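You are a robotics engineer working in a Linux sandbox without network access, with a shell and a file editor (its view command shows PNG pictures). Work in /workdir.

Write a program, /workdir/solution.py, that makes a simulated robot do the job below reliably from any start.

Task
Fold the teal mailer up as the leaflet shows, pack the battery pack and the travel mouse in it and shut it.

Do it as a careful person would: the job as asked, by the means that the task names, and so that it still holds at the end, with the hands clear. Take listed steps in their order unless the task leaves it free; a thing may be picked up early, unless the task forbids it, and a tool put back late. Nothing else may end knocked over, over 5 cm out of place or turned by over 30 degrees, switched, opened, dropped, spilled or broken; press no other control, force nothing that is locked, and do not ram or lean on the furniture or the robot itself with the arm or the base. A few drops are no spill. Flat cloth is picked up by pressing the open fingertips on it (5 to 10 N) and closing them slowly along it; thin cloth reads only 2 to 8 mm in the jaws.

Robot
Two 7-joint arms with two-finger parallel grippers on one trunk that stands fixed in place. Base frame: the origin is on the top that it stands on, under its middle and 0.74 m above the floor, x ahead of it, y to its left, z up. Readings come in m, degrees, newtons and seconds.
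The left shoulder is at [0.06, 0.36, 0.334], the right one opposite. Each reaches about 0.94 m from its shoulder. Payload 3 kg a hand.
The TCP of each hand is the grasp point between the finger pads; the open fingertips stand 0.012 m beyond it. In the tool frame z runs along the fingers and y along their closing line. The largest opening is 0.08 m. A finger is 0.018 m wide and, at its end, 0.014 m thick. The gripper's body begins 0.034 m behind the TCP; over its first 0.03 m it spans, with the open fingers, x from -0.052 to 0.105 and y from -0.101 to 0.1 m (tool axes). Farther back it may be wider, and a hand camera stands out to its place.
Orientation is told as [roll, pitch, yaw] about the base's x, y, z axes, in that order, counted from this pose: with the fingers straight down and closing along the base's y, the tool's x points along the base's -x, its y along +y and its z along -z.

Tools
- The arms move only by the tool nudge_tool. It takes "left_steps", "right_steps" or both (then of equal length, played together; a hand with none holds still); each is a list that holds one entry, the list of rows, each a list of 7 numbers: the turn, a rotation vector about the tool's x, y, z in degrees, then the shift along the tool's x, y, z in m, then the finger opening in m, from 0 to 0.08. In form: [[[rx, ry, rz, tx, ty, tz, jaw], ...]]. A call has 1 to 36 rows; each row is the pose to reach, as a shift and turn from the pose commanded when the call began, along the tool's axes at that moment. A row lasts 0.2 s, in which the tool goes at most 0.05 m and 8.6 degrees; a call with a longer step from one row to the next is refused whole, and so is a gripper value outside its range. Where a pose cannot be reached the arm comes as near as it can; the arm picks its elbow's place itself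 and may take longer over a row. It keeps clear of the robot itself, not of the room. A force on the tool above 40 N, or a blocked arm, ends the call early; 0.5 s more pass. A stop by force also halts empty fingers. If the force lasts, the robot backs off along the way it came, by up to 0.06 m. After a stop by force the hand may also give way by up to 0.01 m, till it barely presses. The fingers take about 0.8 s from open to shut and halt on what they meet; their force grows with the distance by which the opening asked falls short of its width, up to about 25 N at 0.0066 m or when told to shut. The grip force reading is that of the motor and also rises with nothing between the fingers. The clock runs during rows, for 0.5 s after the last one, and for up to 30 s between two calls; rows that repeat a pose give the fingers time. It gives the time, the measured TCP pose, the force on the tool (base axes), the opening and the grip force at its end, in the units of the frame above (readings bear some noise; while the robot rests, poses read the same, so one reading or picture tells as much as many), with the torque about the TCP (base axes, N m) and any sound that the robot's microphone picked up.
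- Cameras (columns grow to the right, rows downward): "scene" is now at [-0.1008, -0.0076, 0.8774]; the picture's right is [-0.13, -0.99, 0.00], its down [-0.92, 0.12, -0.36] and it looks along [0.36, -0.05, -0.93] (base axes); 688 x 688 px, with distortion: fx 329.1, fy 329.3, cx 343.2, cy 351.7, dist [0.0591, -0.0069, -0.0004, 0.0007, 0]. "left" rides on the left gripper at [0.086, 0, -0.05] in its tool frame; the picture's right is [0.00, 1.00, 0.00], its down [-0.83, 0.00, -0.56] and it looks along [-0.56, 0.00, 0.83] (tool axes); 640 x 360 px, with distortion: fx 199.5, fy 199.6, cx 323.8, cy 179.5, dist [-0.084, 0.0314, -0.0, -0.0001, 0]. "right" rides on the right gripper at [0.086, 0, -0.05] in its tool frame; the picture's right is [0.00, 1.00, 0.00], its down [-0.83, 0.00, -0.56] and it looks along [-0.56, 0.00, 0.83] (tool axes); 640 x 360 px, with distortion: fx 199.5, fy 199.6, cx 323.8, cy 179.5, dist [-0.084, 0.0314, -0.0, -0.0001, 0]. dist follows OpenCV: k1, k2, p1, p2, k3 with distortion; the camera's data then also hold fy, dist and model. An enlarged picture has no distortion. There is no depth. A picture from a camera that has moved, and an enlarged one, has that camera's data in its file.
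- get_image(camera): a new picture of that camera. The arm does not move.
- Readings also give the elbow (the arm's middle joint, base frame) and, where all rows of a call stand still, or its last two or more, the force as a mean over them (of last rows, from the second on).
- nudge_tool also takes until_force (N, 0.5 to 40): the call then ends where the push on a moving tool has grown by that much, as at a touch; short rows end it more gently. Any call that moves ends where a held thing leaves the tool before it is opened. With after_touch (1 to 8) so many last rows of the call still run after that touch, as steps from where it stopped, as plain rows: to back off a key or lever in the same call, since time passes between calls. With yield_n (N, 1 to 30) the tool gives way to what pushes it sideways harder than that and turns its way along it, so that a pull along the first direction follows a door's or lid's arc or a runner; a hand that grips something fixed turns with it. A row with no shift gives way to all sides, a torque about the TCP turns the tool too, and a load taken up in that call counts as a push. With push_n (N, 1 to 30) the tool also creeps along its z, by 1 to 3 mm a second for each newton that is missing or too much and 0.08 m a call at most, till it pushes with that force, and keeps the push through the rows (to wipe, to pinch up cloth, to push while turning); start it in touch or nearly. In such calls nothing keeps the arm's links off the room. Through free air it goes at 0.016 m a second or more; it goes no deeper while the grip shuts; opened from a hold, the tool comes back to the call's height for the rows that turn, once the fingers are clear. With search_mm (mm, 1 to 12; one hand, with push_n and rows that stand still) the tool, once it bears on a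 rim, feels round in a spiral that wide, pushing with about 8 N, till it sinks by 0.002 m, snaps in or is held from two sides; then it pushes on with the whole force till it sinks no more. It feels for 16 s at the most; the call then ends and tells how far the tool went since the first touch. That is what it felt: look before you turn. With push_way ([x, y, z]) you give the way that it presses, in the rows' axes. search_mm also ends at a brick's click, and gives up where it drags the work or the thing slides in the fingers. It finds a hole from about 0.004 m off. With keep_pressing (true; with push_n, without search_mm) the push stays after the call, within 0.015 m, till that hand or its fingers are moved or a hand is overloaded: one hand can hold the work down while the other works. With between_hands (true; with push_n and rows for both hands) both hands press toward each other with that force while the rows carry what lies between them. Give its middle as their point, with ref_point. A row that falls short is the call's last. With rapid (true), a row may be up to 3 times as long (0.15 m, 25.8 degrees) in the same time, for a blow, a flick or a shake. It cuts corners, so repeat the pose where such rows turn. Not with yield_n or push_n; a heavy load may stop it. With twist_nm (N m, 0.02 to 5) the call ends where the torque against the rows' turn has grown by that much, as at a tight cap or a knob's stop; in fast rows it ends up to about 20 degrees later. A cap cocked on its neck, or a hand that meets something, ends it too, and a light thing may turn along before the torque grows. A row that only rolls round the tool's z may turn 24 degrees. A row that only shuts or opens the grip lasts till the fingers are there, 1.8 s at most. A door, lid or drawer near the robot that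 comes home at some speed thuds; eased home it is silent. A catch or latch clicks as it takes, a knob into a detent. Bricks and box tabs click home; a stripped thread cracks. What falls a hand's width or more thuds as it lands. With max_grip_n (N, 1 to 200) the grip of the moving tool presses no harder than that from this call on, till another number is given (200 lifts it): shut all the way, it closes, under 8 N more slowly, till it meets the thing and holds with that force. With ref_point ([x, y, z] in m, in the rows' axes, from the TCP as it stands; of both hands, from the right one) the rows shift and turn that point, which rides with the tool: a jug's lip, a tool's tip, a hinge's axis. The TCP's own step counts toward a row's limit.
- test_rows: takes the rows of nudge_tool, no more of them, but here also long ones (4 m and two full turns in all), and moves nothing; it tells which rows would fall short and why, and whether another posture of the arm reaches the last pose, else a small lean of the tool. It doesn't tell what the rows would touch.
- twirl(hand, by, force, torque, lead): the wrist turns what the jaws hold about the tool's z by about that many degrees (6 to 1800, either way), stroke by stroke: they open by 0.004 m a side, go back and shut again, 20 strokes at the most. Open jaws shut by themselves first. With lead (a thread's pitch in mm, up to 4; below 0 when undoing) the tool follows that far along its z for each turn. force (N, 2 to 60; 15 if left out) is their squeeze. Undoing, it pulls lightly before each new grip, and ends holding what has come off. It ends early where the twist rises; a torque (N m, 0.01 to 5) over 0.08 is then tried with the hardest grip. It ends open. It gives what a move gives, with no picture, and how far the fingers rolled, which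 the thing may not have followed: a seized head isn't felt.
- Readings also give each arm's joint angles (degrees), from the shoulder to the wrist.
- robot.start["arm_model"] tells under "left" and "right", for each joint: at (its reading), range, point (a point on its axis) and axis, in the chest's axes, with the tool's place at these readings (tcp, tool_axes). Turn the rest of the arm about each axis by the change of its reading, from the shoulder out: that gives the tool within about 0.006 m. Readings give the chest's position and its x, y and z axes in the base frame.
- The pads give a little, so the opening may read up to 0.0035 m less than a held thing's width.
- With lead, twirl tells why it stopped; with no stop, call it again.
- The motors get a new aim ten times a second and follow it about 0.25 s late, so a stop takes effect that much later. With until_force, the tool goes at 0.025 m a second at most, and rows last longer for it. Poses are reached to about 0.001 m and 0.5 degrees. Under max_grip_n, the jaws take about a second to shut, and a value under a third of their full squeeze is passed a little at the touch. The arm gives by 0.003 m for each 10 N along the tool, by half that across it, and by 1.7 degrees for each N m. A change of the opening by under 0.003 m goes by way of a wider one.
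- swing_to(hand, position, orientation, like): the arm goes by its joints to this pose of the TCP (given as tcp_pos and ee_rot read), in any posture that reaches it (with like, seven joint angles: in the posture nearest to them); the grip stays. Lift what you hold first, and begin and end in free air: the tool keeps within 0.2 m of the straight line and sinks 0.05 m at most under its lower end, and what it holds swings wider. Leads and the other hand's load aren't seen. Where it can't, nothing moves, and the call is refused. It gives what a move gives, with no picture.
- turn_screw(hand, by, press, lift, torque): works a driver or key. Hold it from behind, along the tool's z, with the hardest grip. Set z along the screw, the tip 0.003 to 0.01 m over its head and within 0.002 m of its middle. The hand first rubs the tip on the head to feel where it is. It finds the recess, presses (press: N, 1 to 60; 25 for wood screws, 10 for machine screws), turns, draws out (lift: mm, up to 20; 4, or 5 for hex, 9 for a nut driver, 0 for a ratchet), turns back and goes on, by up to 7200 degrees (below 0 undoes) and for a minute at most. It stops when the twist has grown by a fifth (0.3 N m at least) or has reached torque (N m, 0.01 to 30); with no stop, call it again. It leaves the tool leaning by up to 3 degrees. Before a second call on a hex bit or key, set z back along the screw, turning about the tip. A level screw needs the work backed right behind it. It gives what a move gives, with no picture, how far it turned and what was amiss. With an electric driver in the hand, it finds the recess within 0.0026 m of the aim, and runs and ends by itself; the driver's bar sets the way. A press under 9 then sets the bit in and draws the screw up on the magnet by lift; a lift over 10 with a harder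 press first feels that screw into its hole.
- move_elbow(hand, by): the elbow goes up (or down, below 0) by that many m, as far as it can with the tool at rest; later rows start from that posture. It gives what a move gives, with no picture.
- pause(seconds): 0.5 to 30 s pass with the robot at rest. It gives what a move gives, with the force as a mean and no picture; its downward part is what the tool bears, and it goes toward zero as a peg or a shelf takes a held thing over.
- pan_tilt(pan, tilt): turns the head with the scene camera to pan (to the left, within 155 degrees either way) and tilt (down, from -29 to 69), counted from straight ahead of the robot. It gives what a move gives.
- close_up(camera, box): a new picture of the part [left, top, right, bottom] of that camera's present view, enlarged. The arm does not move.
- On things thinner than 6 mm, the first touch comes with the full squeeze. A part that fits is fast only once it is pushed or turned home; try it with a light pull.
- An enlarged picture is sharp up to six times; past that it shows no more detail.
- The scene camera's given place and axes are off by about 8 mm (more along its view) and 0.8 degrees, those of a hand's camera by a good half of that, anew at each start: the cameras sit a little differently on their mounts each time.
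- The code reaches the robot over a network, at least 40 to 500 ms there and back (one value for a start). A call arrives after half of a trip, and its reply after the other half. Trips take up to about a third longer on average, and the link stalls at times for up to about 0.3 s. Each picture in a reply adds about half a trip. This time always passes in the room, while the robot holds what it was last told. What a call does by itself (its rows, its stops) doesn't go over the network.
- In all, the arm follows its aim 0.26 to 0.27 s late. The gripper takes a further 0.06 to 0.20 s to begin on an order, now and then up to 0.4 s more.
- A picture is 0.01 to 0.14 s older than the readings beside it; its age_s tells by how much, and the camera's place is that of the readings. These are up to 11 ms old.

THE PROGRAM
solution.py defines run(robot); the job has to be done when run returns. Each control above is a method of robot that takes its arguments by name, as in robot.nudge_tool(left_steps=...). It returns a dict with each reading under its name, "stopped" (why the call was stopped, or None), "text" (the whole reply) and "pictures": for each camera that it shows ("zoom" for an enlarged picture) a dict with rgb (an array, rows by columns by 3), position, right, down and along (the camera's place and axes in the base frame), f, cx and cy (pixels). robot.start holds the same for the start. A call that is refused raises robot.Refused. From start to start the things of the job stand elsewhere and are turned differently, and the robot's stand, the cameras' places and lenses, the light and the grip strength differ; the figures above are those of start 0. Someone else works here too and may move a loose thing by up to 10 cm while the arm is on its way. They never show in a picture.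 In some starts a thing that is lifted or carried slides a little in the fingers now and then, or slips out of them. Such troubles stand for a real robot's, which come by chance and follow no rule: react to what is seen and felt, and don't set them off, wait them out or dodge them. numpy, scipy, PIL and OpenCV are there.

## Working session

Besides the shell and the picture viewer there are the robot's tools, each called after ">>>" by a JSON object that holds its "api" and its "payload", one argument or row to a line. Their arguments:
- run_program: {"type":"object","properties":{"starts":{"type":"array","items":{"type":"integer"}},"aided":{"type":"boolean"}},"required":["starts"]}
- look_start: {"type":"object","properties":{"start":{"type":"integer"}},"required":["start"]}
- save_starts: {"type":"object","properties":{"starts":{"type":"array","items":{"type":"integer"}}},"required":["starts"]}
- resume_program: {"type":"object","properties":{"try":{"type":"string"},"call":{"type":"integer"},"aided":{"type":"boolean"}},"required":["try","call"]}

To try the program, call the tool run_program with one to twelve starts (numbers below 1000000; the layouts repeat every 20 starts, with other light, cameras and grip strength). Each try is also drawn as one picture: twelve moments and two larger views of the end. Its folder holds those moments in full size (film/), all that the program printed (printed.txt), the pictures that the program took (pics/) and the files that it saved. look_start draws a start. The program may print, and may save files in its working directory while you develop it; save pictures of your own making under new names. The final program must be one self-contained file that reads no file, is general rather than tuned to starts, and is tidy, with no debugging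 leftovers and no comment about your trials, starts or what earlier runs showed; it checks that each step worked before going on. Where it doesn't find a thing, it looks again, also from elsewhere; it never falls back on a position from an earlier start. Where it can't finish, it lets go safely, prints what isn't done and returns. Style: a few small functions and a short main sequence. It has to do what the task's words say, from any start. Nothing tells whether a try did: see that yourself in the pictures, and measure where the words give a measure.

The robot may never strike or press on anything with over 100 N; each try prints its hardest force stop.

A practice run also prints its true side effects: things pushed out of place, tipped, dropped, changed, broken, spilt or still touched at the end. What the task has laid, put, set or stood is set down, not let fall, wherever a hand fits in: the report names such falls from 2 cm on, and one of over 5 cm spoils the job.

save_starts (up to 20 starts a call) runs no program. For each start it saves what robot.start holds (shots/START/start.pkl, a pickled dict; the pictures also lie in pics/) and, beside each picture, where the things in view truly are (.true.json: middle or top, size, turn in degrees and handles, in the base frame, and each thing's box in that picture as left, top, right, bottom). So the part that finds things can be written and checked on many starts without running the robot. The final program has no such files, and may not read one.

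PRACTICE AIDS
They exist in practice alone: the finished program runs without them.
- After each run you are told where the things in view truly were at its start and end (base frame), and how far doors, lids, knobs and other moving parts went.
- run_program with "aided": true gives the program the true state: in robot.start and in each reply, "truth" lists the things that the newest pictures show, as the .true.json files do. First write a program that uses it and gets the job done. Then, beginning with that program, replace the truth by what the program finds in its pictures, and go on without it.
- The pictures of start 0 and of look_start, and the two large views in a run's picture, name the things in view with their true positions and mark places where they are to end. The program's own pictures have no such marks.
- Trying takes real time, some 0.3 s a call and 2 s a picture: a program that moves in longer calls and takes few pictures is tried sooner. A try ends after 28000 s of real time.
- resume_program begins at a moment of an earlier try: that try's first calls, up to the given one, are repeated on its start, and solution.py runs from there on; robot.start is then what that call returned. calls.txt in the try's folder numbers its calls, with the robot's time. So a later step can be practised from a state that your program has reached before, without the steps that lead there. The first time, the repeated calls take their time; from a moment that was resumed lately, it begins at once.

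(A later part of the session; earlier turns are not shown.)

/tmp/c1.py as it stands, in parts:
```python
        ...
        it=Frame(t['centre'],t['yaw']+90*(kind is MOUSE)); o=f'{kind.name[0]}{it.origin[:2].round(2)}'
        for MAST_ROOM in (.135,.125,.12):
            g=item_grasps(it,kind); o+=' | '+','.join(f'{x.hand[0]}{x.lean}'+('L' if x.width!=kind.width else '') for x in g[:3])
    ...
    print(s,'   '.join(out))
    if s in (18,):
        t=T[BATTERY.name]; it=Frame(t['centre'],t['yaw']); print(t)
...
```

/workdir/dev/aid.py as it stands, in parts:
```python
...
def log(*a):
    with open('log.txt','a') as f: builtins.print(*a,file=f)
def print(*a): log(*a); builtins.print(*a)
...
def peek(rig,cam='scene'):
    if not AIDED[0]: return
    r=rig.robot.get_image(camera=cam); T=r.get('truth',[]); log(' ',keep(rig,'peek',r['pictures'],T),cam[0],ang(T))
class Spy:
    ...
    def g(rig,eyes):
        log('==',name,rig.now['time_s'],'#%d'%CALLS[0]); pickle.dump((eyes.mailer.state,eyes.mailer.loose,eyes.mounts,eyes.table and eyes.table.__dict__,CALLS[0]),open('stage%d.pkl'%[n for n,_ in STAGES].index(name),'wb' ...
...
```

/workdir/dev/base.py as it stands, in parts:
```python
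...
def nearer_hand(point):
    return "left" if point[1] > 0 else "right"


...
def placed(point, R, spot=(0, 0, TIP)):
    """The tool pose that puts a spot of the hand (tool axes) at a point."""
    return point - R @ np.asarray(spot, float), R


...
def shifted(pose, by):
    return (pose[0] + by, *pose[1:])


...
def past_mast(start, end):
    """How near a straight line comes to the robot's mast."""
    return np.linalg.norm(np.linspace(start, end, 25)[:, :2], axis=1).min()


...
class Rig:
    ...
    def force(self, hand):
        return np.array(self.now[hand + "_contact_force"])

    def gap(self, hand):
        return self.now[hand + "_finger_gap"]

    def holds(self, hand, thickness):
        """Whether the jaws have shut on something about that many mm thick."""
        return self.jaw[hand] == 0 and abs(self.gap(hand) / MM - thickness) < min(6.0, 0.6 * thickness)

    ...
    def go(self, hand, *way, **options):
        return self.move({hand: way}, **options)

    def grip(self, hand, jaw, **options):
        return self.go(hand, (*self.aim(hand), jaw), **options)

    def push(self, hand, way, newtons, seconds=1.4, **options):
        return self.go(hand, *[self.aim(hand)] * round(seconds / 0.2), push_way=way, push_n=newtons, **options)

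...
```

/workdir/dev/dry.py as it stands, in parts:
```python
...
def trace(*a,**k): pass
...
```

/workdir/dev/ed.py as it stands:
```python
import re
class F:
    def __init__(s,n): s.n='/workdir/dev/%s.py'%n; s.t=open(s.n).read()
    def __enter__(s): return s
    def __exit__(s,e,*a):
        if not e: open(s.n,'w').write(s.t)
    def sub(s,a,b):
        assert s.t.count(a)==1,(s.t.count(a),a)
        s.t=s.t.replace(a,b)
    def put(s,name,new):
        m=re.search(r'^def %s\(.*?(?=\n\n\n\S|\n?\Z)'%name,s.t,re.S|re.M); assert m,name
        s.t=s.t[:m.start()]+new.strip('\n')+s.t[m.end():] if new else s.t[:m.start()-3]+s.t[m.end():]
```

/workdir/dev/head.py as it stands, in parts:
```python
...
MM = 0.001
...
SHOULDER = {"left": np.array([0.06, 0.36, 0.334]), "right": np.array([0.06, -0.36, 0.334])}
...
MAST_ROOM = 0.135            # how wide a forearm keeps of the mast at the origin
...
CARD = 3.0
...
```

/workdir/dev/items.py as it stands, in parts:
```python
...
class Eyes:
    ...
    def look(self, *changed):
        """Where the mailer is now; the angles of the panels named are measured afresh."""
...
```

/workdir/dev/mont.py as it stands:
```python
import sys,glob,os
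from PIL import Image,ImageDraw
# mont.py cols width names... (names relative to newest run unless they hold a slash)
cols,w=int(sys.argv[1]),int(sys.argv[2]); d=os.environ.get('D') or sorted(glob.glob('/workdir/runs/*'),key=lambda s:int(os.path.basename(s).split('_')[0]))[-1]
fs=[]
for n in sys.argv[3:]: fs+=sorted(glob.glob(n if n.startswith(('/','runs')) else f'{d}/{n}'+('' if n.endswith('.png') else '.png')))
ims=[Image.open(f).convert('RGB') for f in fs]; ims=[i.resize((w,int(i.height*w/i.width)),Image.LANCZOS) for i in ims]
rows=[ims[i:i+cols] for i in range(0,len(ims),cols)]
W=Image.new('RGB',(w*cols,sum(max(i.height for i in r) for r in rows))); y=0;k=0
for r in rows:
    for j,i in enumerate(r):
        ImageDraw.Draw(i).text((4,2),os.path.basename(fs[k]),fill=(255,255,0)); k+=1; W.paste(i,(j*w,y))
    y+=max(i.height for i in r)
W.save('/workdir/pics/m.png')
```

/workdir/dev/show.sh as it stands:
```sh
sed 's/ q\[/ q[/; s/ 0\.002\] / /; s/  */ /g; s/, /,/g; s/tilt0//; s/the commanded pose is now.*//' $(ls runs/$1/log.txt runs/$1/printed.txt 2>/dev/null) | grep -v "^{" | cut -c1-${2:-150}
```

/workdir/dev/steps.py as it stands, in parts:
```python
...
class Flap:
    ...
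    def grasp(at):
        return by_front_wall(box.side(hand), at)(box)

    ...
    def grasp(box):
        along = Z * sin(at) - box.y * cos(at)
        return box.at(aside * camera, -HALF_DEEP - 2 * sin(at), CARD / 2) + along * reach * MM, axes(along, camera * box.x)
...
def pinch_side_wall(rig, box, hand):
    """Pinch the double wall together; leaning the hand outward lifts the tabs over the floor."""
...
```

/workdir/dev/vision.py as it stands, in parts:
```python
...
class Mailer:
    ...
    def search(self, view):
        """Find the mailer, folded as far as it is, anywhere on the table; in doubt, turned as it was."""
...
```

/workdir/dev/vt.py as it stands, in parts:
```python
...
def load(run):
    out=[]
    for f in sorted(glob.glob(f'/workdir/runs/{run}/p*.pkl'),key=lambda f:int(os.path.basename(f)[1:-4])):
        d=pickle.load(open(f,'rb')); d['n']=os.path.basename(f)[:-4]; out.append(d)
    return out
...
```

```bash
cd /workdir; python - <<'E'
import sys; sys.path.insert(0,'dev')
from ed import F
with F('head') as f:
    f.sub("MAST_ROOM = 0.135            # how wide a forearm keeps of the mast at the origin\n",
          "MAST_ROOM = 0.11, 0.135      # how wide a forearm keeps of the mast at the origin: on its own side, and across\n")
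with F('steps') as f:
    f.sub('''    for lean in (0, *range(16, 42, 4)):
        pose = placed(item''','''    mast_room = MAST_ROOM[hand != nearer_hand(item.origin)]
    for lean in (0, *range(16, 42, 4)):
        pose = placed(item''')
    f.sub("past_mast(SHOULDER[hand], wrist) > MAST_ROOM","past_mast(SHOULDER[hand], wrist) > mast_room")
E
sed -i 's/for MAST_ROOM in (.135,.125,.12):/for _ in (1,):/; s/if s in (18,)/if s in (6,)/; s/t=T\[BATTERY.name\]; it=Frame(t\[.centre.\],t\[.yaw.\])/t=T[MOUSE.name]; it=Frame(t["centre"],t["yaw"]+90)/' /tmp/c1.py; python /tmp/c1.py | sed 's/np.float64//g'; sh dev/show.sh 080_start40 200 | sed -n '/the front wall/,$p' | head -40;  sh dev/show.sh 080_start45 200 | sed -n '/the front wall/,$p' | head -40
```

```text
0 b[0.27 0.32] | l24L   t[ 0.3  -0.38] | r16
1 b[0.14 0.02] | l0,l0L,r0   t[ 0.3  -0.48] | r16
2 b[0.41 0.18] | l0,l0L,l0   t[ 0.3  -0.38] | r16
3 b[0.17 0.09] | l16L,l16,l20L   t[ 0.3  -0.48] | r16
4 b[0.2  0.06] | l0,l0L,l0L   t[ 0.26 -0.48] | r24
5 b[0.23 0.16] | l16,l16L,r0   t[ 0.3  -0.38] | r16
6 b[ 0.28 -0.45] | r20L,r28   t[0.12 0.18] | r36
{'name': 'travel mouse', 'centre': [0.115, 0.177, 0.013], 'size': [0.052, 0.087, 0.026], 'yaw': -86.0, 'tilt': 0, 'foot_top_z': [0.0, 0.026]}
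left 0 4 roll -103 [(0, (0.191), (0.211)), (16, (0.187), (0.182)), (24, (0.191), (0.174)), (32, (0.199), (0.169)), (36, (0.203), (0.169)), (40, (0.208), (0.169))]
left 1 94 roll -13 [(0, (0.191), (0.211)), (16, (0.248), (0.169)), (24, (0.275), (0.152)), (32, (0.301), (0.139)), (36, (0.313), (0.135)), (40, (0.324), (0.131))]
left 2 -176 roll 77 [(0, (0.191), (0.211)), (16, (0.212), (0.25)), (24, (0.226), (0.271)), (32, (0.241), (0.291)), (36, (0.249), (0.299)), (40, (0.257), (0.306))]
left 3 -86 roll -193 [(0, (0.191), (0.211)), (16, (0.135), (0.26)), (24, (0.109), (0.284)), (32, (0.086), (0.307)), (36, (0.076), (0.318)), (40, (0.066), (0.329))]
right 0 4 roll -100 [(0, (0.54), (0.097)), (16, (0.533), (0.058)), (24, (0.532), (0.04)), (32, (0.532), (0.024)), (36, (0.533), (0.017)), (40, (0.534), (0.011))]
right 1 94 roll -190 [(0, (0.54), (0.097)), (16, (0.483), (0.104)), (24, (0.456), (0.108)), (32, (0.431), (0.112)), (36, (0.419), (0.114)), (40, (0.407), (0.116))]
right 2 -176 roll 80 [(0, (0.54), (0.097)), (16, (0.553), (0.132)), (24, (0.561), (0.148)), (32, (0.569), (0.162)), (36, (0.574), (0.169)), (40, (0.578), (0.175))]
right 3 -86 roll -10 [(0, (0.54), (0.097)), (16, (0.597), (0.091)), (24, (0.624), (0.089)), (32, (0.65), (0.086)), (36, (0.662), (0.085)), (40, (0.673), (0.085))]
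7 b[0.34 0.29] | l16L,l16   t[ 0.3  -0.38] | r16
8 b[0.29 0.21] | l16,l24L,l36L   t[ 0.3  -0.48] | r16
9 b[0.42 0.01] | l0L,l0,l0L   t[ 0.3  -0.48] | r16
10 b[0.29 0.18] | l16,l16L,r0L   t[ 0.3  -0.43] | r16
11 b[0.39 0.26] | l0,l0L,l0   t[ 0.29 -0.38] | r20
12 b[0.24 0.32] | l36L   t[ 0.3  -0.38] | r16
13 b[0.35 0.16] | l0,l0L,l0L   t[ 0.3  -0.48] | r16
14 b[ 0.3  -0.36] | r16L   t[0.24 0.23] | l28,r0
15 b[0.31 0.55] | l16L,l16,l16   t[ 0.16 -0.14] | r24,l16
16 b[0.31 0.15] | l0,l0L,l0   t[ 0.26 -0.48] | r24
17 b[0.34 0.17] | l0,l0L,l0   t[ 0.3  -0.48] | r16
18 b[0.1  0.17] | l32L,r24   t[ 0.3  -0.38] | r16
19 b[0.41 0.24] | l0,l0L,l0L   t[ 0.25 -0.38] | r32
== the front wall 29.8 #23
 p03 LOOK t=30 #26 [0.75] FW~-0 err[-0.6 -0.5 0. ] | @[0.306,-0.037] 110
dragged t=60 l p[0.4106,-0.053,0.018] d[-0.3 -0. 2.3] F[-4.9,-0.2,10.1] g0.0796 q[ 49 40 -6 108 29 58 23]
 p04 LOOK t=67 #36 [0.03,0.77] FW~0 err[-0.6 -0.4 0.1] | @[0.414,-0.04] 108
dragged t=88 l p[0.4051,-0.0556,0.0179] d[0.2 0.1 2.7] F[-3.0,0.7,11.0] g0.0797 q[ 44 40 1 109 24 56 26]
 p05 LOOK t=95 #45 [0.77] FW~0 err[-0.5 -0.6 0. ] | @[0.438,-0.041] 108
grip t=107 l p[0.5147,0.0106,0.026] d[0.1 1.3 0.1] F[-1.3,0.0,0.4] g0.007 q[ 28 55 -3 84 36 87 -64]
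 p06 l BW=4 FW=17 @[0.435,-0.042] 108 tilt4
upright t=107 l p[0.5147,0.0106,0.026] d[0.1 1.3 0.1] F[-1.3,0.0,0.4] g0.007 q[ 28 55 -3 84 36 87 -64]
 p07 LOOK t=113 #56 [0.76] FW~3 err[-0.5 -0.3 0.1] | @[0.45,-0.009] 112
grip t=126 l p[0.5212,0.0472,0.0259] d[-0.4 0.4 0. ] F[-0.6,-1.2,1.8] g0.0063 q[ 22 52 0 90 35 84 -64]
 p08 l FW=19 @[0.445,-0.012] 113 tilt4
upright t=126 l p[0.5212,0.0472,0.0259] d[-0.4 0.4 0. ] F[-0.6,-1.2,1.8] g0.0063 q[ 22 52 0 90 35 84 -64]
 p09 LOOK t=132 #67 [0.76] FW~5 err[-0.5 -0.5 0. ] | @[0.441,-0.011] 113
grip t=144 l p[0.5128,0.0448,0.026] d[-0. -0.9 0.1] F[-1.1,-0.9,2.3] g0.0061 q[ 23 51 0 92 36 82 -64]
 p10 l FW=21 @[0.437,-0.013] 113 tilt3
upright t=144 l p[0.5128,0.0448,0.026] d[-0. -0.9 0.1] F[-1.1,-0.9,2.3] g0.0061 q[ 23 51 0 92 36 82 -64]
Stopped: the front wall could not be gripped. Not done: the front wall,the ears,the back wall and the left side,the right side,packing the battery pack,packing the travel mouse,the left wing,the tuck 
Stopped: the front wall could not be gripped. Not done: the front wall,the ears,the back wall and the left side,the right side,packing the battery pack,packing the travel mouse,the left wing,the tuck 
== the front wall 57.1 #42
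 p06 LOOK t=57 #45 [0.77] FW~0 err[-1.1 -0.4 -0. ] | @[0.372,-0.025] 93
dragged t=80 l p[0.4125,-0.0289,0.0178] d[-0.3 0. 2.2] F[-5.0,0.0,9.7] g0.0794 q[ 44 39 -2 112 26 56 23]
 p07 LOOK t=87 #54 [0.06,0.77] FW~-0 err[-1.2 -0.2 0. ] | @[0.435,-0.027] 92
grip t=104 r p[0.5239,-0.0496,0.0261] d[ 0.1 -0.4 0.2] F[-0.5,0.5,1.7] g0.0064 q[ 26 60 1 74 18 97 -72]
 p08 r BW=4 FW=19 @[0.433,-0.027] 93 tilt4
upright t=104 r p[0.5239,-0.0496,0.0261] d[ 0.1 -0.4 0.2] F[-0.5,0.5,1.7] g0.0064 q[ 26 60 1 74 18 97 -72]
 p09 LOOK t=111 #65 [0.77] FW~5 err[-1. -0.6 0.1] | BW=0 FW=4 @[0.442,-0.055] 87
grip t=124 r p[0.5282,-0.0854,0.0269] d[-0.5 -0.2 1. ] F[-0.6,0.5,2.1] g0.0053 q[ 22 56 1 80 19 94 -72]
 p10 r BW=4 FW=24 @[0.44,-0.055] 87 tilt4
upright t=124 r p[0.5282,-0.0854,0.0269] d[-0.5 -0.2 1. ] F[-0.6,0.5,2.1] g0.0053 q[ 22 56 1 80 19 94 -72]
 p11 LOOK t=130 #76 [0.77] FW~7 err[-1. -0.5 0.1] | BW=0 FW=6 @[0.437,-0.055] 87
grip t=143 r p[0.5234,-0.0858,0.0257] d[-0.2 -0.8 -0.2] F[-2.0,-1.0,1.9] g0.0052 q[ 22 56 1 82 20 93 -73]
 p12 r BW=2 FW=25 @[0.433,-0.054] 87 tilt2
upright t=143 r p[0.5234,-0.0858,0.0257] d[-0.2 -0.8 -0.2] F[-2.0,-1.0,1.9] g0.0052 q[ 22 56 1 82 20 93 -73]
Stopped: the front wall could not be gripped. Not done: the front wall,the ears,the back wall and the left side,the right side,packing the battery pack,packing the travel mouse,the left wing,the tuck 
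Stopped: the front wall could not be gripped. Not done: the front wall,the ears,the back wall and the left side,the right side,packing the battery pack,packing the travel mouse,the left wing,the tuck 
```

```bash
cd /workdir; python - <<'E'
import pickle,glob,re
for r in sorted(glob.glob('runs/080_*')+glob.glob('runs/07[01]_*')):
    L=open(r+'/log.txt').read()
    m=re.search(r'grip t=\d+ (\w) (.*)\n +(p\d+) \w (.*)\nupright (.*)',L)
    if not m: continue
    d=pickle.load(open(f'{r}/{m[3]}.pkl','rb')); h='left' if m[1]=='l' else 'right'
    pin=re.findall(r'\nsq .* g([\d.]+)',L)
    print(r[5:],m[1],'gap',d['reply'][h+'_finger_gap'],'F',d['reply'][h+'_grip_force'],m[4][:60],'| up g',re.search(r' g([\d.]+)',m[5])[1],'pinch',pin)
E
D=runs/080_start40 python dev/mont.py 2 640 p06 p08
```

```text
070_start1 r gap 0.003 F 25.0 FW=33  @[0.435, -0.087] 102 tilt2 | up g 0.0027 pinch ['0.0135', '0.0116', '0.0092', '0.0116', '0.0093']
070_start10 r gap 0.0029 F 27.8 FW=34  @[0.44, -0.084] 102 tilt1 | up g 0.0029 pinch ['0.0134', '0.0128', '0.0089', '0.0089']
070_start11 r gap 0.0025 F 34.3 FW=34  @[0.442, -0.04] 58 tilt1 | up g 0.0027 pinch ['0.012', '0.0091', '0.0089']
070_start13 l gap 0.0033 F 23.3 BW=2 FW=31  @[0.445, -0.1] 126 tilt2 | up g 0.0029 pinch ['0.009', '0.0091']
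070_start17 r gap 0.0024 F 36.8 FW=34  @[0.422, -0.084] 102 tilt1 | up g 0.0024 pinch ['0.0127', '0.0091', '0.009']
070_start18 r gap 0.0035 F 22.7 FW=31  @[0.433, -0.059] 86 tilt1 | up g 0.0025 pinch ['0.0146', '0.0108', '0.009']
070_start2 l gap 0.0026 F 37.1 FW=35  @[0.449, -0.03] 127 tilt1 | up g 0.0028 pinch ['0.009', '0.0089']
070_start5 r gap 0.0033 F 22.7 FW=30  @[0.435, -0.027] 92 tilt1 | up g 0.0026 pinch ['0.0145', '0.0132', '0.0091', '0.0133', '0.0089']
070_start7 l gap 0.003 F 24.9 FW=33  @[0.437, 0.005] 102 tilt1 | up g 0.0024 pinch ['0.009', '0.009']
070_start8 r gap 0.0033 F 23.0 FW=32  @[0.423, -0.082] 90 tilt1 | up g 0.0024 pinch ['0.012', '0.0093', '0.0117', '0.0094']
071_start20 l gap 0.0028 F 44.1 FW=35  @[0.438, -0.039] 109 tilt1 | up g 0.0028 pinch ['0.0093', '0.0102']
071_start23 r gap 0.0031 F 30.8 FW=34  @[0.434, -0.062] 68 tilt1 | up g 0.0031 pinch ['0.0089', '0.0093']
071_start24 r gap 0.0032 F 23.8 FW=32  @[0.385, -0.085] 96 tilt1 | up g 0.0026 pinch ['0.0121', '0.009', '0.0091']
071_start25 r gap 0.0031 F 34.4 BW=2 FW=33  @[0.434, -0.027] 92 tilt2 | up g 0.0027 pinch ['0.0092', '0.0092']
071_start29 l gap 0.0026 F 31.2 FW=34  @[0.438, -0.092] 109 tilt1 | up g 0.0025 pinch ['0.0123', '0.009', '0.0091']
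071_start32 l gap 0.0026 F 39.5 FW=35  @[0.439, -0.029] 119 tilt1 | up g 0.0026 pinch ['0.0089', '0.009']
071_start33 l gap 0.0026 F 32.0 FW=34  @[0.447, -0.1] 125 tilt1 | up g 0.0026 pinch ['0.0133', '0.009']
071_start35 r gap 0.003 F 31.0 FW=34  @[0.39, 0.087] 75 | up g 0.003 pinch ['0.0092', '0.0092']
071_start36 r gap 0.003 F 27.7 FW=34  @[0.392, -0.062] 77 tilt1 | up g 0.0027 pinch ['0.009', '0.0091']
071_start39 l gap 0.0029 F 25.5 FW=33  @[0.443, -0.03] 116 tilt1 | up g 0.0023 pinch ['0.0127', '0.0107', '0.009']
080_start40 l gap 0.007 F 20.3 BW=4 FW=17  @[0.435, -0.042] 108 tilt4 | up g 0.007 pinch []
080_start41 r gap 0.0028 F 30.4 FW=35  @[0.433, -0.087] 101 tilt1 | up g 0.0024 pinch ['0.0091', '0.0091']
080_start43 r gap 0.0028 F 27.5 FW=33  @[0.439, -0.057] 68 tilt1 | up g 0.0027 pinch ['0.0143', '0.0092', '0.0088']
080_start44 r gap 0.0028 F 39.6 FW=34  @[0.392, -0.082] 96 tilt1 | up g 0.0028 pinch ['0.0091', '0.0088']
080_start45 r gap 0.0064 F 20.1 BW=4 FW=19  @[0.433, -0.027] 93 tilt4 | up g 0.0064 pinch []
080_start51 r gap 0.0024 F 44.6 FW=34  @[0.439, -0.041] 60 tilt1 | up g 0.0026 pinch ['0.0088', '0.0088']
080_start53 l gap 0.0034 F 22.6 BW=2 FW=31  @[0.444, -0.1] 125 tilt2 | up g 0.0029 pinch ['0.0144', '0.0132', '0.0092', '0.0092']
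080_start56 r gap 0.003 F 24.8 FW=34  @[0.387, -0.062] 76 | up g 0.0026 pinch ['0.014', '0.0093', '0.0125', '0.0091']
080_start58 r gap 0.0027 F 32.9 FW=34  @[0.432, -0.06] 85 tilt1 | up g 0.0025 pinch ['0.0091', '0.0092']
```

View /workdir/pics/m.png

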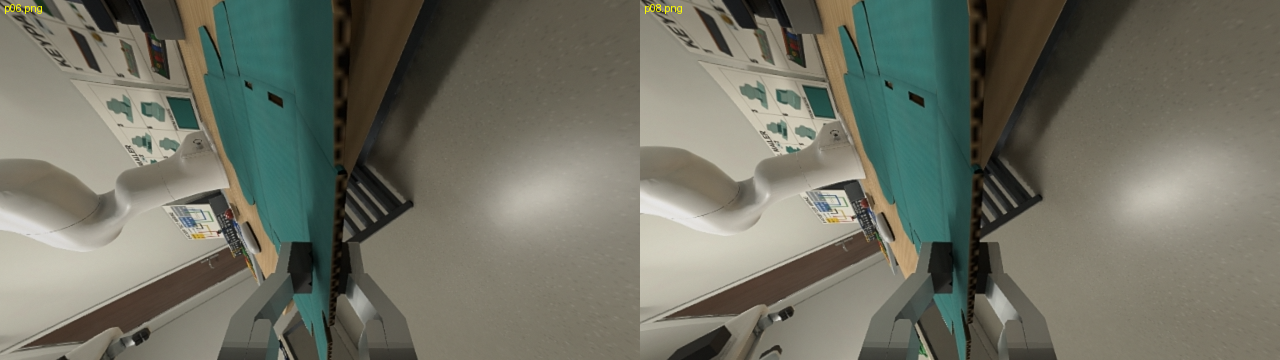

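```bash
cd /workdir; sh dev/show.sh 080_start54 210 | sed -n '/the back wall and/,$p' | head -90
```

```text
== the back wall and the left side 441.5 #193
 p29 LOOK t=442 #196 [0.71] err[-1.2 -0.1 -0. ] | @[0.266,-0.019] -125
grip t=452 r p[0.2061,-0.0068,0.0419] d[-0.5 0.1 -0.1] F[0.3,-0.7,0.0] g0.0026 q[ 68 15 0 158 0 8 12]
 p30 l FW=86 @[0.263,-0.022] -125 tilt3
STOP 463.4 #205 nudge_tool stopped in row 6 (right hand): the force on the tool passed its limit at 40 N (the readings are from after the stop); 
 p31 l FW=90 @[0.264,-0.019] -125
up t=471 l p[0.3211,0.0715,0.1168] d[-0.4 0.1 -1. ] F[-0.8,0.7,-0.2] g0.0001 q[ 28 3 11 154 64 40 38]
 p32 l @[0.264,-0.019] -125
 p33 l @[0.264,-0.018] -125
 p34 LOOK t=474 #214 [0.37,0.17] LOW~0 err[-1.8 -0.3 -0.3] | @[0.264,-0.018] -125
 p35 l FW=83 @[0.263,-0.018] -125 tilt6
 p36 l FW=90 LIW=4 LOW=8 LWT=4 @[0.265,-0.017] -125
up t=497 l p[0.3214,0.0716,0.1187] d[ 0.6 -0.3 0.9] F[0.3,1.1,0.7] g0.0001 q[ 29 3 9 154 63 41 38]
 p37 l LFE=89 LIW=7 LOW=84 LWT=8 @[0.265,-0.017] -125
 p38 l LFE=85 LIW=1 LOW=40 LWT=1 @[0.265,-0.017] -125
 p39 LOOK t=500 #229 [0.35,0.35] LOW~41 err[-1.9 -0.6 -0.2] | @[0.265,-0.017] -125
STOP 508.7 #230 nudge_tool stopped in row 3 (right hand): the force on the tool passed its limit at 45 N (the readings are from after the stop); 
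down t=510 r p[0.2046,0.0003,0.067] d[0. 0. 0.] F[-1.5,-1.6,4.2] g0.0019 q[ 67 10 1 158 -2 12 15]
 p40 LOOK t=517 #237 [0.04,0.72] FW~89 err[-0.4 -0. -0.4] | @[0.264,-0.013] -125
grip t=533 r p[0.2042,-0.0004,0.0418] d[ 0.2 0.2 -0.2] F[-0.2,0.1,-0.2] g0.0026 q[ 67 15 1 157 0 8 13]
down t=537 r p[0.2076,0.1015,0.0421] d[-0.2 -0.1 0.1] F[-0.9,0.2,0.5] g0.0026 q[ 70 24 2 139 -1 17 18]
 p41 LOOK t=544 #248 [0.74] FW~89 err[-1.4 0.7 -0. ] | @[0.265,0.09] -125
grip t=563 l p[0.3928,0.1082,0.0447] d[-0.7 -0.3 0.2] F[-0.9,-1.6,0.3] g0.0024 q[ 36 31 1 122 1 67 1]
back t=568 l p[0.344,0.146,0.0601] d[ 5.1 -0.8 6.3] F[10.9,1.4,14.1] g0.0026 q[ 41 10 -4 167 -2 -7 5]
 p42 r BW=49 LBE=89 @[0.257,0.097] -122
 p43 LOOK t=573 #263 [0.58] BW~18 err[-1.4 0.8 -0.3] | BW=18 LBE=85 @[0.26,0.094] -123
lid t=593 l p[0.2767,0.0583,0.2096] d[ 0. -0.7 0.2] F[0.9,-0.7,0.2] g0.0027 q[ 66 -21 -22 163 46 38 -116]
 p44 r BW=92 FW=88 LBE=88 lid=7 tuck=-8 @[0.26,0.095] -123 tilt1
 p45 LOOK t=597 #275 [0.35,0.23] err[-0.7 0.5 -0.4] | @[0.26,0.095] -123 tilt1
ear3 t=610 r p[0.221,-0.0305,0.0599] d[-1.8 0.3 5.7] F[-5.3,2.8,19.3] g0.0798 q[ 61 11 -1 156 -88 15 0]
 p46 r lid=1 RBE=100 tuck=0 @[0.258,0.095] -122
eased t=618 r p[0.2258,-0.0343,0.0623] d[-0.9 0.1 3.6] F[-2.0,1.4,12.5] g0.0798 q[ 60 10 -2 156 -86 15 -2]
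 p47 r BW=86 LBE=85 lid=-7 RBE=98 tuck=-2 @[0.261,0.094] -123
 p48 LOOK t=618 #288 [0.47,0.47] BW~83 err[-1.1 -0.4 0.1] | @[0.261,0.094] -123
90 t=635 l p[0.3107,0.1894,0.1228] d[-0.3 0.1 -0.6] F[0.6,0.7,-0.3] g0.0001 q[ 17 -15 23 173 16 21 -9]
 p49 l LBE=89 LFE=89 LIW=4 LOW=85 LWT=5 @[0.26,0.094] -123
over t=639 l p[0.2915,0.158,0.0739] d[ 0.8 -0.4 -0.7] F[-0.7,0.4,1.8] g0.0604 q[ 12 0 30 172 0 8 8]
 p50 l LIW=10 LOW=90 LWT=81 @[0.26,0.094] -122
145 t=643 l p[0.2946,0.163,0.0393] d[ 0.4 -0.6 -0.3] F[0.4,-1.6,1.0] g0.0329 q[ 28 11 2 168 -35 0 32]
 p51 l LBE=90 LIW=48 LWT=98 @[0.26,0.094] -123
 p52 LOOK t=643 #299 [0.42,0.42] err[-1.1 0.5 -0.3] !LIW+11 !LWT-10 | @[0.26,0.094] -123
jaw t=649 l p[0.2963,0.1669,0.0408] d[ 0.4 -0.8 -0.2] F[-0.2,-2.4,0.6] g0.0241 q[ 27 10 2 169 -34 1 32]
 p53 l LIW=60 RBE=100 @[0.26,0.092] -123
STOP 650.4 #302 nudge_tool stopped in row 4 (right hand): the force on the tool passed its limit at 40 N (the readings are from after the stop); 
jaw t=652 l p[0.2996,0.1723,0.0425] d[ 0.1 -1. 0.5] F[-0.6,-1.4,6.3] g0.0128 q[-18 15 40 170 -26 1 15]
 p54 l LIW=99 LWT=74 RBE=81 @[0.26,0.092] -122 tilt2
sq t=654 l p[0.2984,0.1709,0.0418] d[-1. -2.3 0.8] F[-0.4,-3.3,14.0] g0.0116 q[ 26 10 3 169 -30 0 27]
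 p55 l LIW=105 LWT=70 @[0.26,0.093] -123
jaw t=656 l p[0.2953,0.167,0.0402] d[-0.6 -0.7 -0.8] F[0.5,0.2,0.2] g0.0243 q[ 31 10 0 169 -32 1 30]
 p56 l FW=87 LIW=109 @[0.26,0.094] -122
jaw t=660 l p[0.2992,0.1731,0.042] d[-0.3 -0.2 -0.2] F[-0.5,0.0,0.0] g0.0095 q[-26 17 46 170 -25 1 12]
 p57 l RBE=57 ROW=-8 @[0.257,0.09] -123 tilt10
sq t=662 l p[0.2996,0.1719,0.0416] d[ 0.2 -1.3 0.6] F[-0.5,-1.6,7.9] g0.0092 q[ 34 10 -1 170 -19 0 19]
 p58 l LIW=112 RBE=66 ROW=0 @[0.26,0.093] -123
 p59 LOOK t=662 #315 [0.34,0.24] err[-1.1 -0.3 -0.1] !RBE+42 | @[0.26,0.093] -123
palm t=673 l p[0.2992,0.1723,0.0369] d[0. 0. 0.] F[-0.5,-0.2,0.2] g0.0088 q[ 34 11 -1 170 -19 -1 19]
 p60 l @[0.26,0.093] -123
TXT 677.0 heard: click,click
seat t=677 l p[0.2994,0.1719,0.0286] d[-0.6 0.2 7.2] F[-3.7,1.0,24.1] g0.0093 q[ 39 13 -5 169 -19 -3 20]
 p61 l LIW=100 LWT=81 @[0.26,0.093] -123
seat t=680 l p[0.2994,0.1718,0.0278] d[-0.7 0.4 8.2] F[-4.5,2.5,27.3] g0.0124 q[ 40 14 -6 169 -19 -3 20]
 p62 l LIW=92 LWT=89 @[0.26,0.093] -123
== the right side 686.7 #325
 p63 LOOK t=688 #329 [0.44,0.44] err[-1.5 -0.5 0.3] | BW=84 @[0.26,0.093] -123
down t=698 l p[0.3906,0.0878,0.0428] d[0.6 0.3 0.8] F[-0.2,1.5,0.0] g0.0095 q[ 35 18 3 149 -5 12 43]
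 p64 LOOK t=698 #336 [0.49,0.49] err[-1. 1. -0.3] | @[0.401,0.0] -90
 p65 r @[0.4,0.0] -90
 p66 r RIW=4 ROW=8 RWT=5 @[0.4,0.0] -90
up t=721 r p[0.3954,-0.1032,0.1169] d[ 0.1 0.5 -0.9] F[0.0,-0.3,0.1] g0.0 q[ 24 4 10 152 88 28 42]
 p67 r RBE=68 ROW=4 @[0.4,-0.001] -90
 p68 r RIW=-1 RWT=23 @[0.4,-0.001] -90
 p69 LOOK t=724 #351 [0.45,0.45] ROW~13 err[-1.8 1.5 -0.4] !RWT-22 | @[0.4,-0.001] -90
 p70 r @[0.4,0.0] -90
 p71 r @[0.4,-0.002] -90
up t=746 r p[0.3943,-0.1028,0.1188] d[-0.5 1.1 1. ] F[0.8,-0.1,-0.6] g0.0 q[ 25 4 10 153 88 28 42]
 p72 r @[0.4,-0.003] -90
 p73 r RWT=26 @[0.4,-0.003] -90
 p74 LOOK t=749 #366 [0.49,0.49] ROW~9 err[-2. 1.4 -0.3] !RIW+16 !RWT-22 | @[0.4,-0.003] -90
 p75 r @[0.399,-0.001] -90
 p76 r @[0.4,-0.003] -90
up t=771 r p[0.3952,-0.1056,0.1172] d[ 0.3 0.2 -0.6] F[0.8,-2.4,2.6] g0.0 q[ 25 4 9 153 88 28 43]
 p77 r ROW=6 @[0.4,-0.004] -90 tilt1
 p78 r @[0.4,-0.004] -90
 p79 LOOK t=774 #381 [0.49,0.49] ROW~10 err[-1.9 1.6 -0.4] !RIW+18 !RWT-23 | @[0.4,-0.004] -90
Stopped: the right side flap did not stay raised. Not done: the right side,packing the battery pack,packing the travel mouse,the left wing,the tuck and the right wing,shutting the lid.
Stopped: the right side flap did not stay raised. Not done: the right side,packing the battery pack,packing the travel mouse,the left wing,the tuck and the right wing,shutting the lid.
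```

```bash
cd /workdir; ls runs/080_start54 | grep -v '^p[0-9]'; grep -n -E "^ *(39[0-9]|4[0-3][0-9])" runs/080_start54/calls.txt | awk '$0 ~ /6[45][0-9]\./' | cut -c1-200 | head -30; python - <<'E'
import pickle
for n in (52,53,54,55,57):
    d=pickle.load(open(f'/workdir/runs/080_start54/p{n}.pkl','rb'))['reply']
    print(n,{k:v for k,v in d.items() if k.startswith(('right_t','right_c','right_f','right_j','left_j','left_elb','right_elb','left_ee','left_ft'))})
E
D=runs/080_start54 python dev/mont.py 2 640 p53 p54 p55 p57
```

```text
calls.txt
film
film.png
log.txt
pics
printed.txt
solution.py
stage0.pkl
stage1.pkl
stage2.pkl
stage3.pkl
stage4.pkl
stage5.pkl
52 {'left_ee_rot': [-0.2, -0.3, -33.0], 'left_ft_torque': [-0.04, 0.04, 0.02], 'left_joint angles': [27.9, 11.0, 2.5, 168.3, -34.7, 0.5, 32.1], 'left_elbow': [0.1829, 0.2902, 0.6304], 'right_tcp_pos': [0.2257, -0.0348, 0.0623], 'right_contact_force': [-1.6, 0.6, 10.7], 'right_ft_torque': [0.42, -0.2, 0.11], 'right_finger_gap': 0.0798, 'right_joint angles': [59.9, 9.9, -1.5, 156.2, -85.7, 15.2, -2.8], 'right_elbow': [0.1315, -0.2428, 0.6318]}
53 {'left_ee_rot': [0.1, -0.3, -32.4], 'left_ft_torque': [-0.04, 0.03, 0.02], 'left_joint angles': [27.3, 10.5, 2.5, 168.6, -34.5, 0.9, 31.9], 'left_elbow': [0.1824, 0.2936, 0.6314], 'right_tcp_pos': [0.226, -0.0349, 0.0624], 'right_contact_force': [-0.6, 1.2, 10.7], 'right_ft_torque': [0.42, -0.23, 0.05], 'right_finger_gap': 0.0798, 'right_joint angles': [59.8, 9.9, -1.5, 156.2, -85.7, 15.2, -2.8], 'right_elbow': [0.1315, -0.2428, 0.6318]}
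54 {'left_ee_rot': [-9.6, 0.0, -32.5], 'left_ft_torque': [0.05, 0.0, -0.05], 'left_joint angles': [-18.2, 15.1, 40.4, 169.6, -26.1, 0.7, 15.0], 'left_elbow': [0.2108, 0.3541, 0.6229], 'right_tcp_pos': [0.2259, -0.0345, 0.0627], 'right_contact_force': [-0.3, 0.3, 0.2], 'right_ft_torque': [0.01, -0.02, 0.0], 'right_finger_gap': 0.0797, 'right_joint angles': [59.8, 9.9, -1.5, 156.1, -86.3, 15.2, -2.3], 'right_elbow': [0.1315, -0.2428, 0.6318]}
55 {'left_ee_rot': [-0.6, -0.6, -32.7], 'left_ft_torque': [-0.34, 0.29, 0.03], 'left_joint angles': [26.3, 10.1, 3.2, 169.4, -30.5, -0.1, 27.3], 'left_elbow': [0.1804, 0.2943, 0.6317], 'right_tcp_pos': [0.2258, -0.0347, 0.0627], 'right_contact_force': [-0.9, -0.9, -0.3], 'right_ft_torque': [-0.02, 0.0, 0.03], 'right_finger_gap': 0.0797, 'right_joint angles': [59.8, 9.9, -1.5, 156.2, -86.3, 15.2, -2.3], 'right_elbow': [0.1315, -0.2428, 0.6318]}
57 {'left_ee_rot': [-12.2, 0.1, -32.7], 'left_ft_torque': [0.25, -0.08, 0.02], 'left_joint angles': [-25.7, 17.4, 45.8, 169.6, -25.2, 1.2, 11.5], 'left_elbow': [0.2181, 0.3737, 0.6173], 'right_tcp_pos': [0.2258, -0.0347, 0.0629], 'right_contact_force': [-0.3, 0.9, 0.1], 'right_ft_torque': [-0.03, -0.01, -0.02], 'right_finger_gap': 0.0799, 'right_joint angles': [59.8, 9.8, -1.5, 156.2, -86.1, 15.2, -2.5], 'right_elbow': [0.1315, -0.2428, 0.6318]}
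```

View /workdir/pics/m.png

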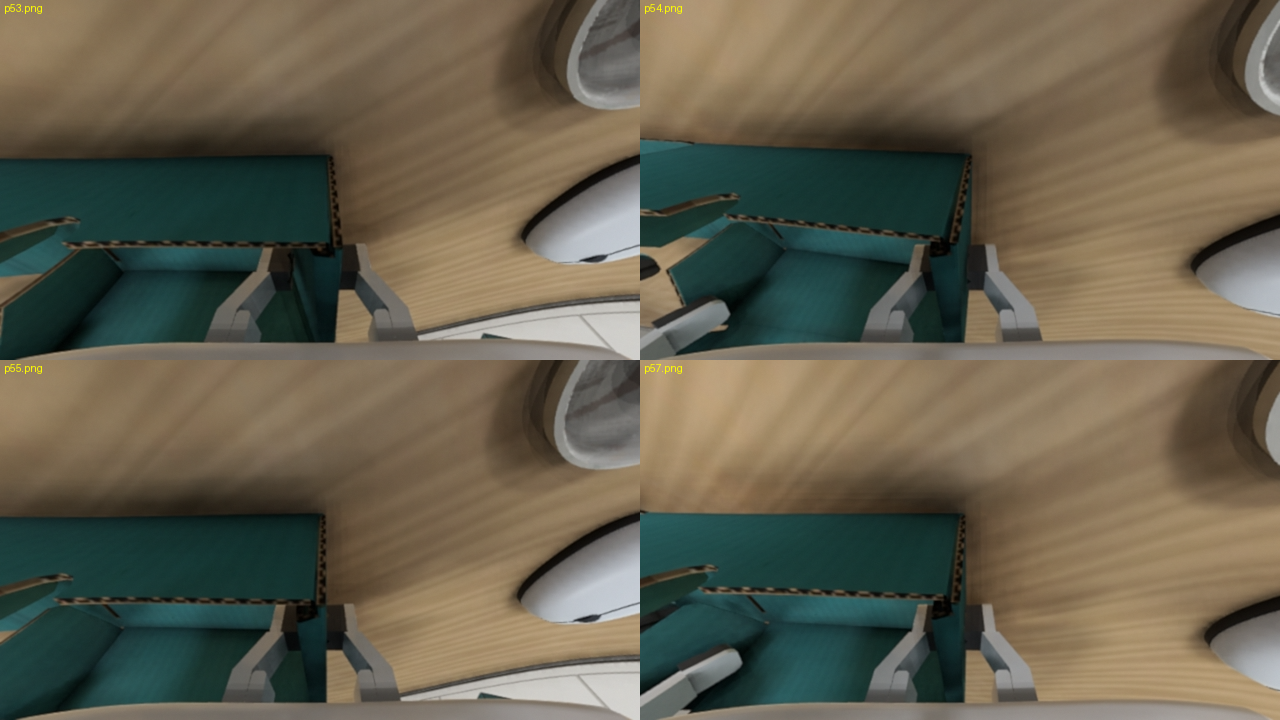

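```bash
cd /workdir; python - <<'E'
import pickle,glob,re
for r in sorted(glob.glob('runs/080_*')+glob.glob('runs/07[019]_*')):
    L=open(r+'/log.txt').read(); out=[]
    for m in re.finditer(r'\n(jaw|sq|palm|seat) t=\d+ l .*\n +(p\d+) ',L):
        d=pickle.load(open(f'{r}/{m[2]}.pkl','rb'))['reply']; out.append('%s%.0f/%.0f'%(m[1][0],d['right_contact_force'][2],d['right_tcp_pos'][2]*1000))
    if out: print(r[5:],' '.join(out))
E
```

```text
070_start1 j10/62 j11/62 s11/62 j11/62 j10/62 s10/62 j10/62 j10/62 s10/62 p11/62 s10/62 s10/62
070_start10 j11/62 j10/62 s10/62 j10/62 j10/62 s10/62 j10/62 j10/62 s10/62 p10/62 s10/62 s11/62
070_start11 j11/54 j11/54 s12/54 j12/54 j12/54 s12/54 p11/54 s11/54 s9/54
070_start13 j10/62 j10/62 s11/62 p11/62 s11/62 s10/62
070_start17 j13/62 j10/62 s11/62 j11/62 j10/62 s12/62 p10/62 s11/62 s9/62
070_start18 j10/62 j10/62 s10/62 j10/62 j10/62 s10/62 p12/62 s10/62 s9/62
070_start2 j10/63 j10/63 s10/63 p9/63 s10/63 s10/63
070_start5 j11/62 j11/62 s10/62 j11/62 j10/62 s10/62 j11/62 j10/62 s11/62 p10/62 s10/62 s11/62
070_start7 j10/60 j11/60 s10/60 p11/60 s10/60 s10/60 p11/59 s10/59 s11/59
070_start8 j11/62 j12/62 s12/62 j12/62 j10/62 s13/62 p10/62 s10/62 s11/62
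071_start20 j11/54 j10/54 s11/54 p11/54 s10/54 s11/54
071_start23 j10/56 j11/55 s11/55 p12/55 s12/55 s6/55
071_start24 j10/63 j10/63 s10/63 j10/63 j10/63 s10/63 p11/63 s10/63 s10/63
071_start25 j10/55 j11/55 s12/54 p11/54 s12/54 s11/54 p12/54 s11/54 s10/54 p11/55 s10/54 s11/54
071_start29 j11/62 j10/62 s10/62 j10/62 j10/62 s11/62 p11/62 s10/62 s11/62
071_start32 j9/62 j11/63 s12/63 p11/63 s11/63 s11/63
071_start33 j11/54 j11/54 s11/54 j10/54 j11/54 s10/54 p10/54 s11/54 s11/54
071_start35 j10/63 j10/63 s11/63 p10/63 s10/63 s9/63
071_start36 j10/63 j11/63 s10/63 p11/63 s10/63 s11/63
071_start39 j11/63 j10/63 s11/63 j10/63 j10/63 s11/63 p11/63 s10/63 s11/63
079_start26 j11/62 j11/62 s10/62 p10/62 s11/62 s10/62
079_start34 j11/62 j11/62 s11/62 p11/62 s11/62 s11/62
080_start41 j12/62 j10/62 s11/62 p10/62 s10/62 s9/62
080_start43 j10/62 j10/62 s10/62 j11/62 j10/61 s10/61 p10/61 s12/61 s13/61
080_start44 j10/63 j11/63 s12/63 p11/63 s10/63 s9/63
080_start46 j11/62 j10/62 s11/62 j10/62 j11/62 s11/62 p11/62 s11/62 s10/62
080_start51 j10/63 j10/63 s10/63 p10/63 s12/63 s10/63
080_start53 j11/62 j11/62 s11/62 j12/62 j10/62 s10/62 j11/62 j11/61 s11/61 p11/61 s10/61 s10/61
080_start54 j11/62 j0/63 s-0/63 j-0/63 j0/63 s0/63 p0/63 s1/63 s0/63
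080_start56 j10/62 j11/62 s10/62 j10/62 j10/62 s11/62 p10/62 s11/62 s11/62
080_start58 j11/62 j10/62 s10/62 p11/62 s10/62 s10/62
```

```bash
cd /workdir; python - <<'E'
import sys; sys.path.insert(0,'dev')
from ed import F
with F('base') as f:
    f.sub('''        """Whether the jaws have shut on something about that many mm thick."""
        return self.jaw[hand] == 0 and abs(self.gap(hand) / MM - thickness) < min(6.0, 0.6 * thickness)
''','''        """Whether the jaws have shut on something about that many mm thick; it reads thicker if it sits askew."""
        return self.jaw[hand] == 0 and -min(6.0, 0.6 * thickness) < self.gap(hand) / MM - thickness < 8

    def bears_down(self, hand):
        return self.force(hand)[2] > 4
''')
with F('steps') as f:
    f.sub('''    trace('grip', rig, hand); peek(rig, hand)
    if rig.holds(hand, CARD):
        rig.go(hand, *[grasp(at) for at in (*np.linspace(41, 118, 18)''','''    trace('grip', rig, hand); peek(rig, hand)
    if rig.gap(hand) > 0.0045:     # weak jaws can only shut once the crease has been worked to and fro
        rig.go(hand, *[grasp(at) for at in (*range(41, 78, 4), *range(73, 36, -4))])
        trace('worked', rig, hand); peek(rig, hand)
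    if rig.holds(hand, CARD):
        rig.go(hand, *[grasp(at) for at in (*np.linspace(41, 118, 18)''')
    f.sub('''    trace('upright', rig, hand)
''','''    trace('upright', rig, hand); peek(rig, hand)
''')
    f.sub('''    rig.go(hand, *[shifted(grasp(place), Z * 0.012) for place in (box, *stops, goal)], step=0.015, carrying=True)
''','''    lift = 0.012 + np.clip(rig.pose(hand)[0][2] - grasp(box)[0][2], 0, 0.02)
    rig.go(hand, *[shifted(grasp(place), Z * lift) for place in (box, *stops, goal)], step=0.015, carrying=True)
''')
    f.sub('''    rig.go(holder, shifted(held, Z * 0.004), held, step=0.006)
''','''    if not rig.go(holder, shifted(held, Z * 0.004), held, step=0.006, until_force=20):
        rig.grip(holder, 0.03)     # the wall has slid down in the jaws, which take it afresh
        rig.go(holder, held, step=0.006)
        rig.grip(holder, 0.0)
''')
    f.sub("def pinch_side_wall(rig, box, hand):","def pinch_side_wall(rig, box, hand, holder):")
    f.sub('''            trace('jaw', rig, hand); peek(rig, hand)
''','''            trace('jaw', rig, hand); peek(rig, hand)
            if holder and not rig.bears_down(holder):     # off its ear, the finger would only bend that
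                rig.go(holder, shifted(rig.pose(holder), Z * 0.05), step=0.012)
                holder = None
''')
    f.sub('''        if holder:
            rig.push(hand, -Z, 2, 1.0)''','''        if holder and rig.bears_down(holder):
            rig.push(hand, -Z, 2, 1.0)''')
with F('job') as f:
    f.sub("pinch_side_wall(rig, eyes.look(), hand)","pinch_side_wall(rig, eyes.look(), hand, holder)")
E
sed -n '/^def pinch_side_wall/,/^def ease/p' dev/steps.py; cat dev/mock.py | head -80
```

```text
def pinch_side_wall(rig, box, hand, holder):
    """Pinch the double wall together; leaning the hand outward lifts the tabs over the floor."""
    out = box.side(hand) * box.x
    middle, upright = by_side_wall(hand, z=41)(box)

    def pinch(jaw, lean):
        R = leaning(upright, (out, lean))
        return (*placed(middle + out * 0.005, R, (0, np.sign(R[:, 1] @ out) * max(jaw, 0.011) / 2, 0)), jaw)

    for lean in (10, 13, 15, 15, 15, 15, 15):
        for way in ([pinch(0.024, 0)] * 4, [pinch(0.018, lean / 2), pinch(0.012, lean), *[pinch(0.0, lean)] * 5]):
            if not rig.go(hand, *way, step=0.003, spin=2.5):
                rig.go(hand, *way[-2:])
            trace('jaw', rig, hand); peek(rig, hand)
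            if holder and not rig.bears_down(holder):     # off its ear, the finger would only bend that
                rig.go(holder, shifted(rig.pose(holder), Z * 0.05), step=0.012)
                holder = None
        rig.go(hand, *[pinch(0.0, 0)] * 3, spin=3)
        trace('sq', rig, hand); peek(rig, hand)
        if rig.gap(hand) < 0.0115:
            return
    raise Trouble("an inner wall did not come down against its outer wall")


def ease_back_wall(rig, box, holder, by):
"""Kinematic dry run: follows the rows with IK, no physics."""
import sys,pickle,numpy as np
sys.path.insert(0,'/workdir/dev')
from kin import *
D=np.diag([-1.,1,-1])
class Mock:
    class Refused(Exception): pass
    def __init__(s):
        s.q={'left':np.array([1.7,-9.6,17.4,137.3,3.6,51.9,16.6]),'right':np.array([.4,-7.6,.9,130.5,.1,57.1,1.3])}
        s.T={h:fk(h,s.q[h])[:2] for h in s.q}; s.jaw={h:.08 for h in s.q}; s.t=0; s.log=[]; s.n=0; s.start=dict(s.reply(),arm_model=AM,**{'chest position':CH}); s.frames=[]
    def reply(s):
        r={'stopped':None,'text':'','time_s':s.t,'pictures':{}}
        for h in s.q:
            p,R=s.T[h]; r[h+'_tcp_pos']=p.round(4).tolist(); r[h+'_ee_rot']=Rot.from_matrix(R@D).as_euler('xyz',degrees=True).tolist()
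            r[h+'_contact_force']=np.random.randn(3)*0 if not getattr(s,'paused',0)%2==0 else -s.T[h][1][:,0]*-5; r[h+'_finger_gap']=s.jaw[h]; r[h+'_joint angles']=s.q[h].tolist(); r[h+'_grip_force']=0
        return r
    def to(s,h,p,R,q0=None):
        q0=s.q[h] if q0 is None else q0; home=np.array(q0,float)
        q,e=ik(h,p,R,q0,it=80,pull=.03,home=home); s.q[h]=q; s.T[h]=(p,R); s.log.append((h,q,e,fk(h,q)[2][3]))
    def nudge_tool(s,left_steps=None,right_steps=None,**k):
        T0=dict(s.T); n=len((left_steps or right_steps)[0]); s.n+=1
        for i in range(n):
            for h,st in(('left',left_steps),('right',right_steps)):
                if st:
                    r=st[0][i];p,R=T0[h]; s.to(h,p+R@r[3:6],R@rv(np.radians(r[:3]))); s.jaw[h]=r[6]
            s.frames.append((dict(s.T),dict(s.jaw),dict(s.q)))
        s.t+=n*.2+.7; return s.reply()
    def swing_to(s,hand,position,orientation,like):
        s.to(hand,np.array(position),Rot.from_euler('xyz',orientation,degrees=True).as_matrix()@D,like); s.t+=3; s.n+=1
        s.frames.append((dict(s.T),dict(s.jaw),dict(s.q))); return s.reply()
    def pause(s,seconds): s.paused=getattr(s,'paused',0)+(seconds<2); s.t+=seconds; s.n+=1; return s.reply()
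    def report(s,tag):
        out=f'{tag:10s} t{s.t:4.0f} n{s.n}'
        for h in s.q:
            L=[l for l in s.log if l[0]==h]
            if not L: continue
            Q=np.array([l[1] for l in L]); E=np.array([l[3] for l in L])
            out+=f" | {h[0]} err{max(l[2] for l in L)*1e3:.0f} q4<{Q[:,3].max():.0f} q5 {Q[:,4].min():.0f}..{Q[:,4].max():.0f} q6 {Q[:,5].min():.0f}..{Q[:,5].max():.0f} q7 {Q[:,6].min():.0f}..{Q[:,6].max():.0f} ey{np.abs(E[:,1]).max():.2f}"
        out+=f' gap{min([hand_gap(f) for f in s.frames[::2]]+[1])*1e3:.0f}'
        print(out); s.log=[]; s.frames=[]
# hand as a point cloud (tool axes, mm above the tips)
def box_pts(x0,x1,y0,y1,z0,z1,n=12):
    g=[np.linspace(a,b,max(2,int((b-a)/n)+1)) for a,b in((x0,x1),(y0,y1),(z0,z1))]
    P=np.stack(np.meshgrid(*g),-1).reshape(-1,3); return P[(np.isin(P[:,0],(x0,x1)))|(np.isin(P[:,1],(y0,y1)))|(np.isin(P[:,2],(z0,z1)))]
def cyl(r,z0,z1): return np.array([[r*np.cos(a),r*np.sin(a),z] for a in np.arange(0,6.28,.3) for z in np.arange(z0,z1+1,15)])
BODY=np.vstack([box_pts(-23,23,-100,100,46,120),box_pts(-52,-30,-17,17,54,95),box_pts(73,105,-13,13,56,90),np.linspace([28,0,103],[80,0,78],6),cyl(44,115,250)])
def cloud(T,jaw):
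    j=jaw*500; P=np.vstack([BODY]+[box_pts(-9,9,*sorted((s*j,s*(j+14.5))),0,16,7) for s in(1,-1)]+[box_pts(-9,9,*sorted((s*(j+8),s*(j+27))),30,46,7) for s in(1,-1)])
    return T[0]+(P*[1,1,-1]+[0,0,12.3])@T[1].T*1e-3
from scipy.spatial import cKDTree
def hand_gap(f):
    T,j,q=f
    if np.linalg.norm(T['left'][0]-T['right'][0])>.4: return 1
    return cKDTree(cloud(T['left'],j['left'])).query(cloud(T['right'],j['right']))[0].min()
```

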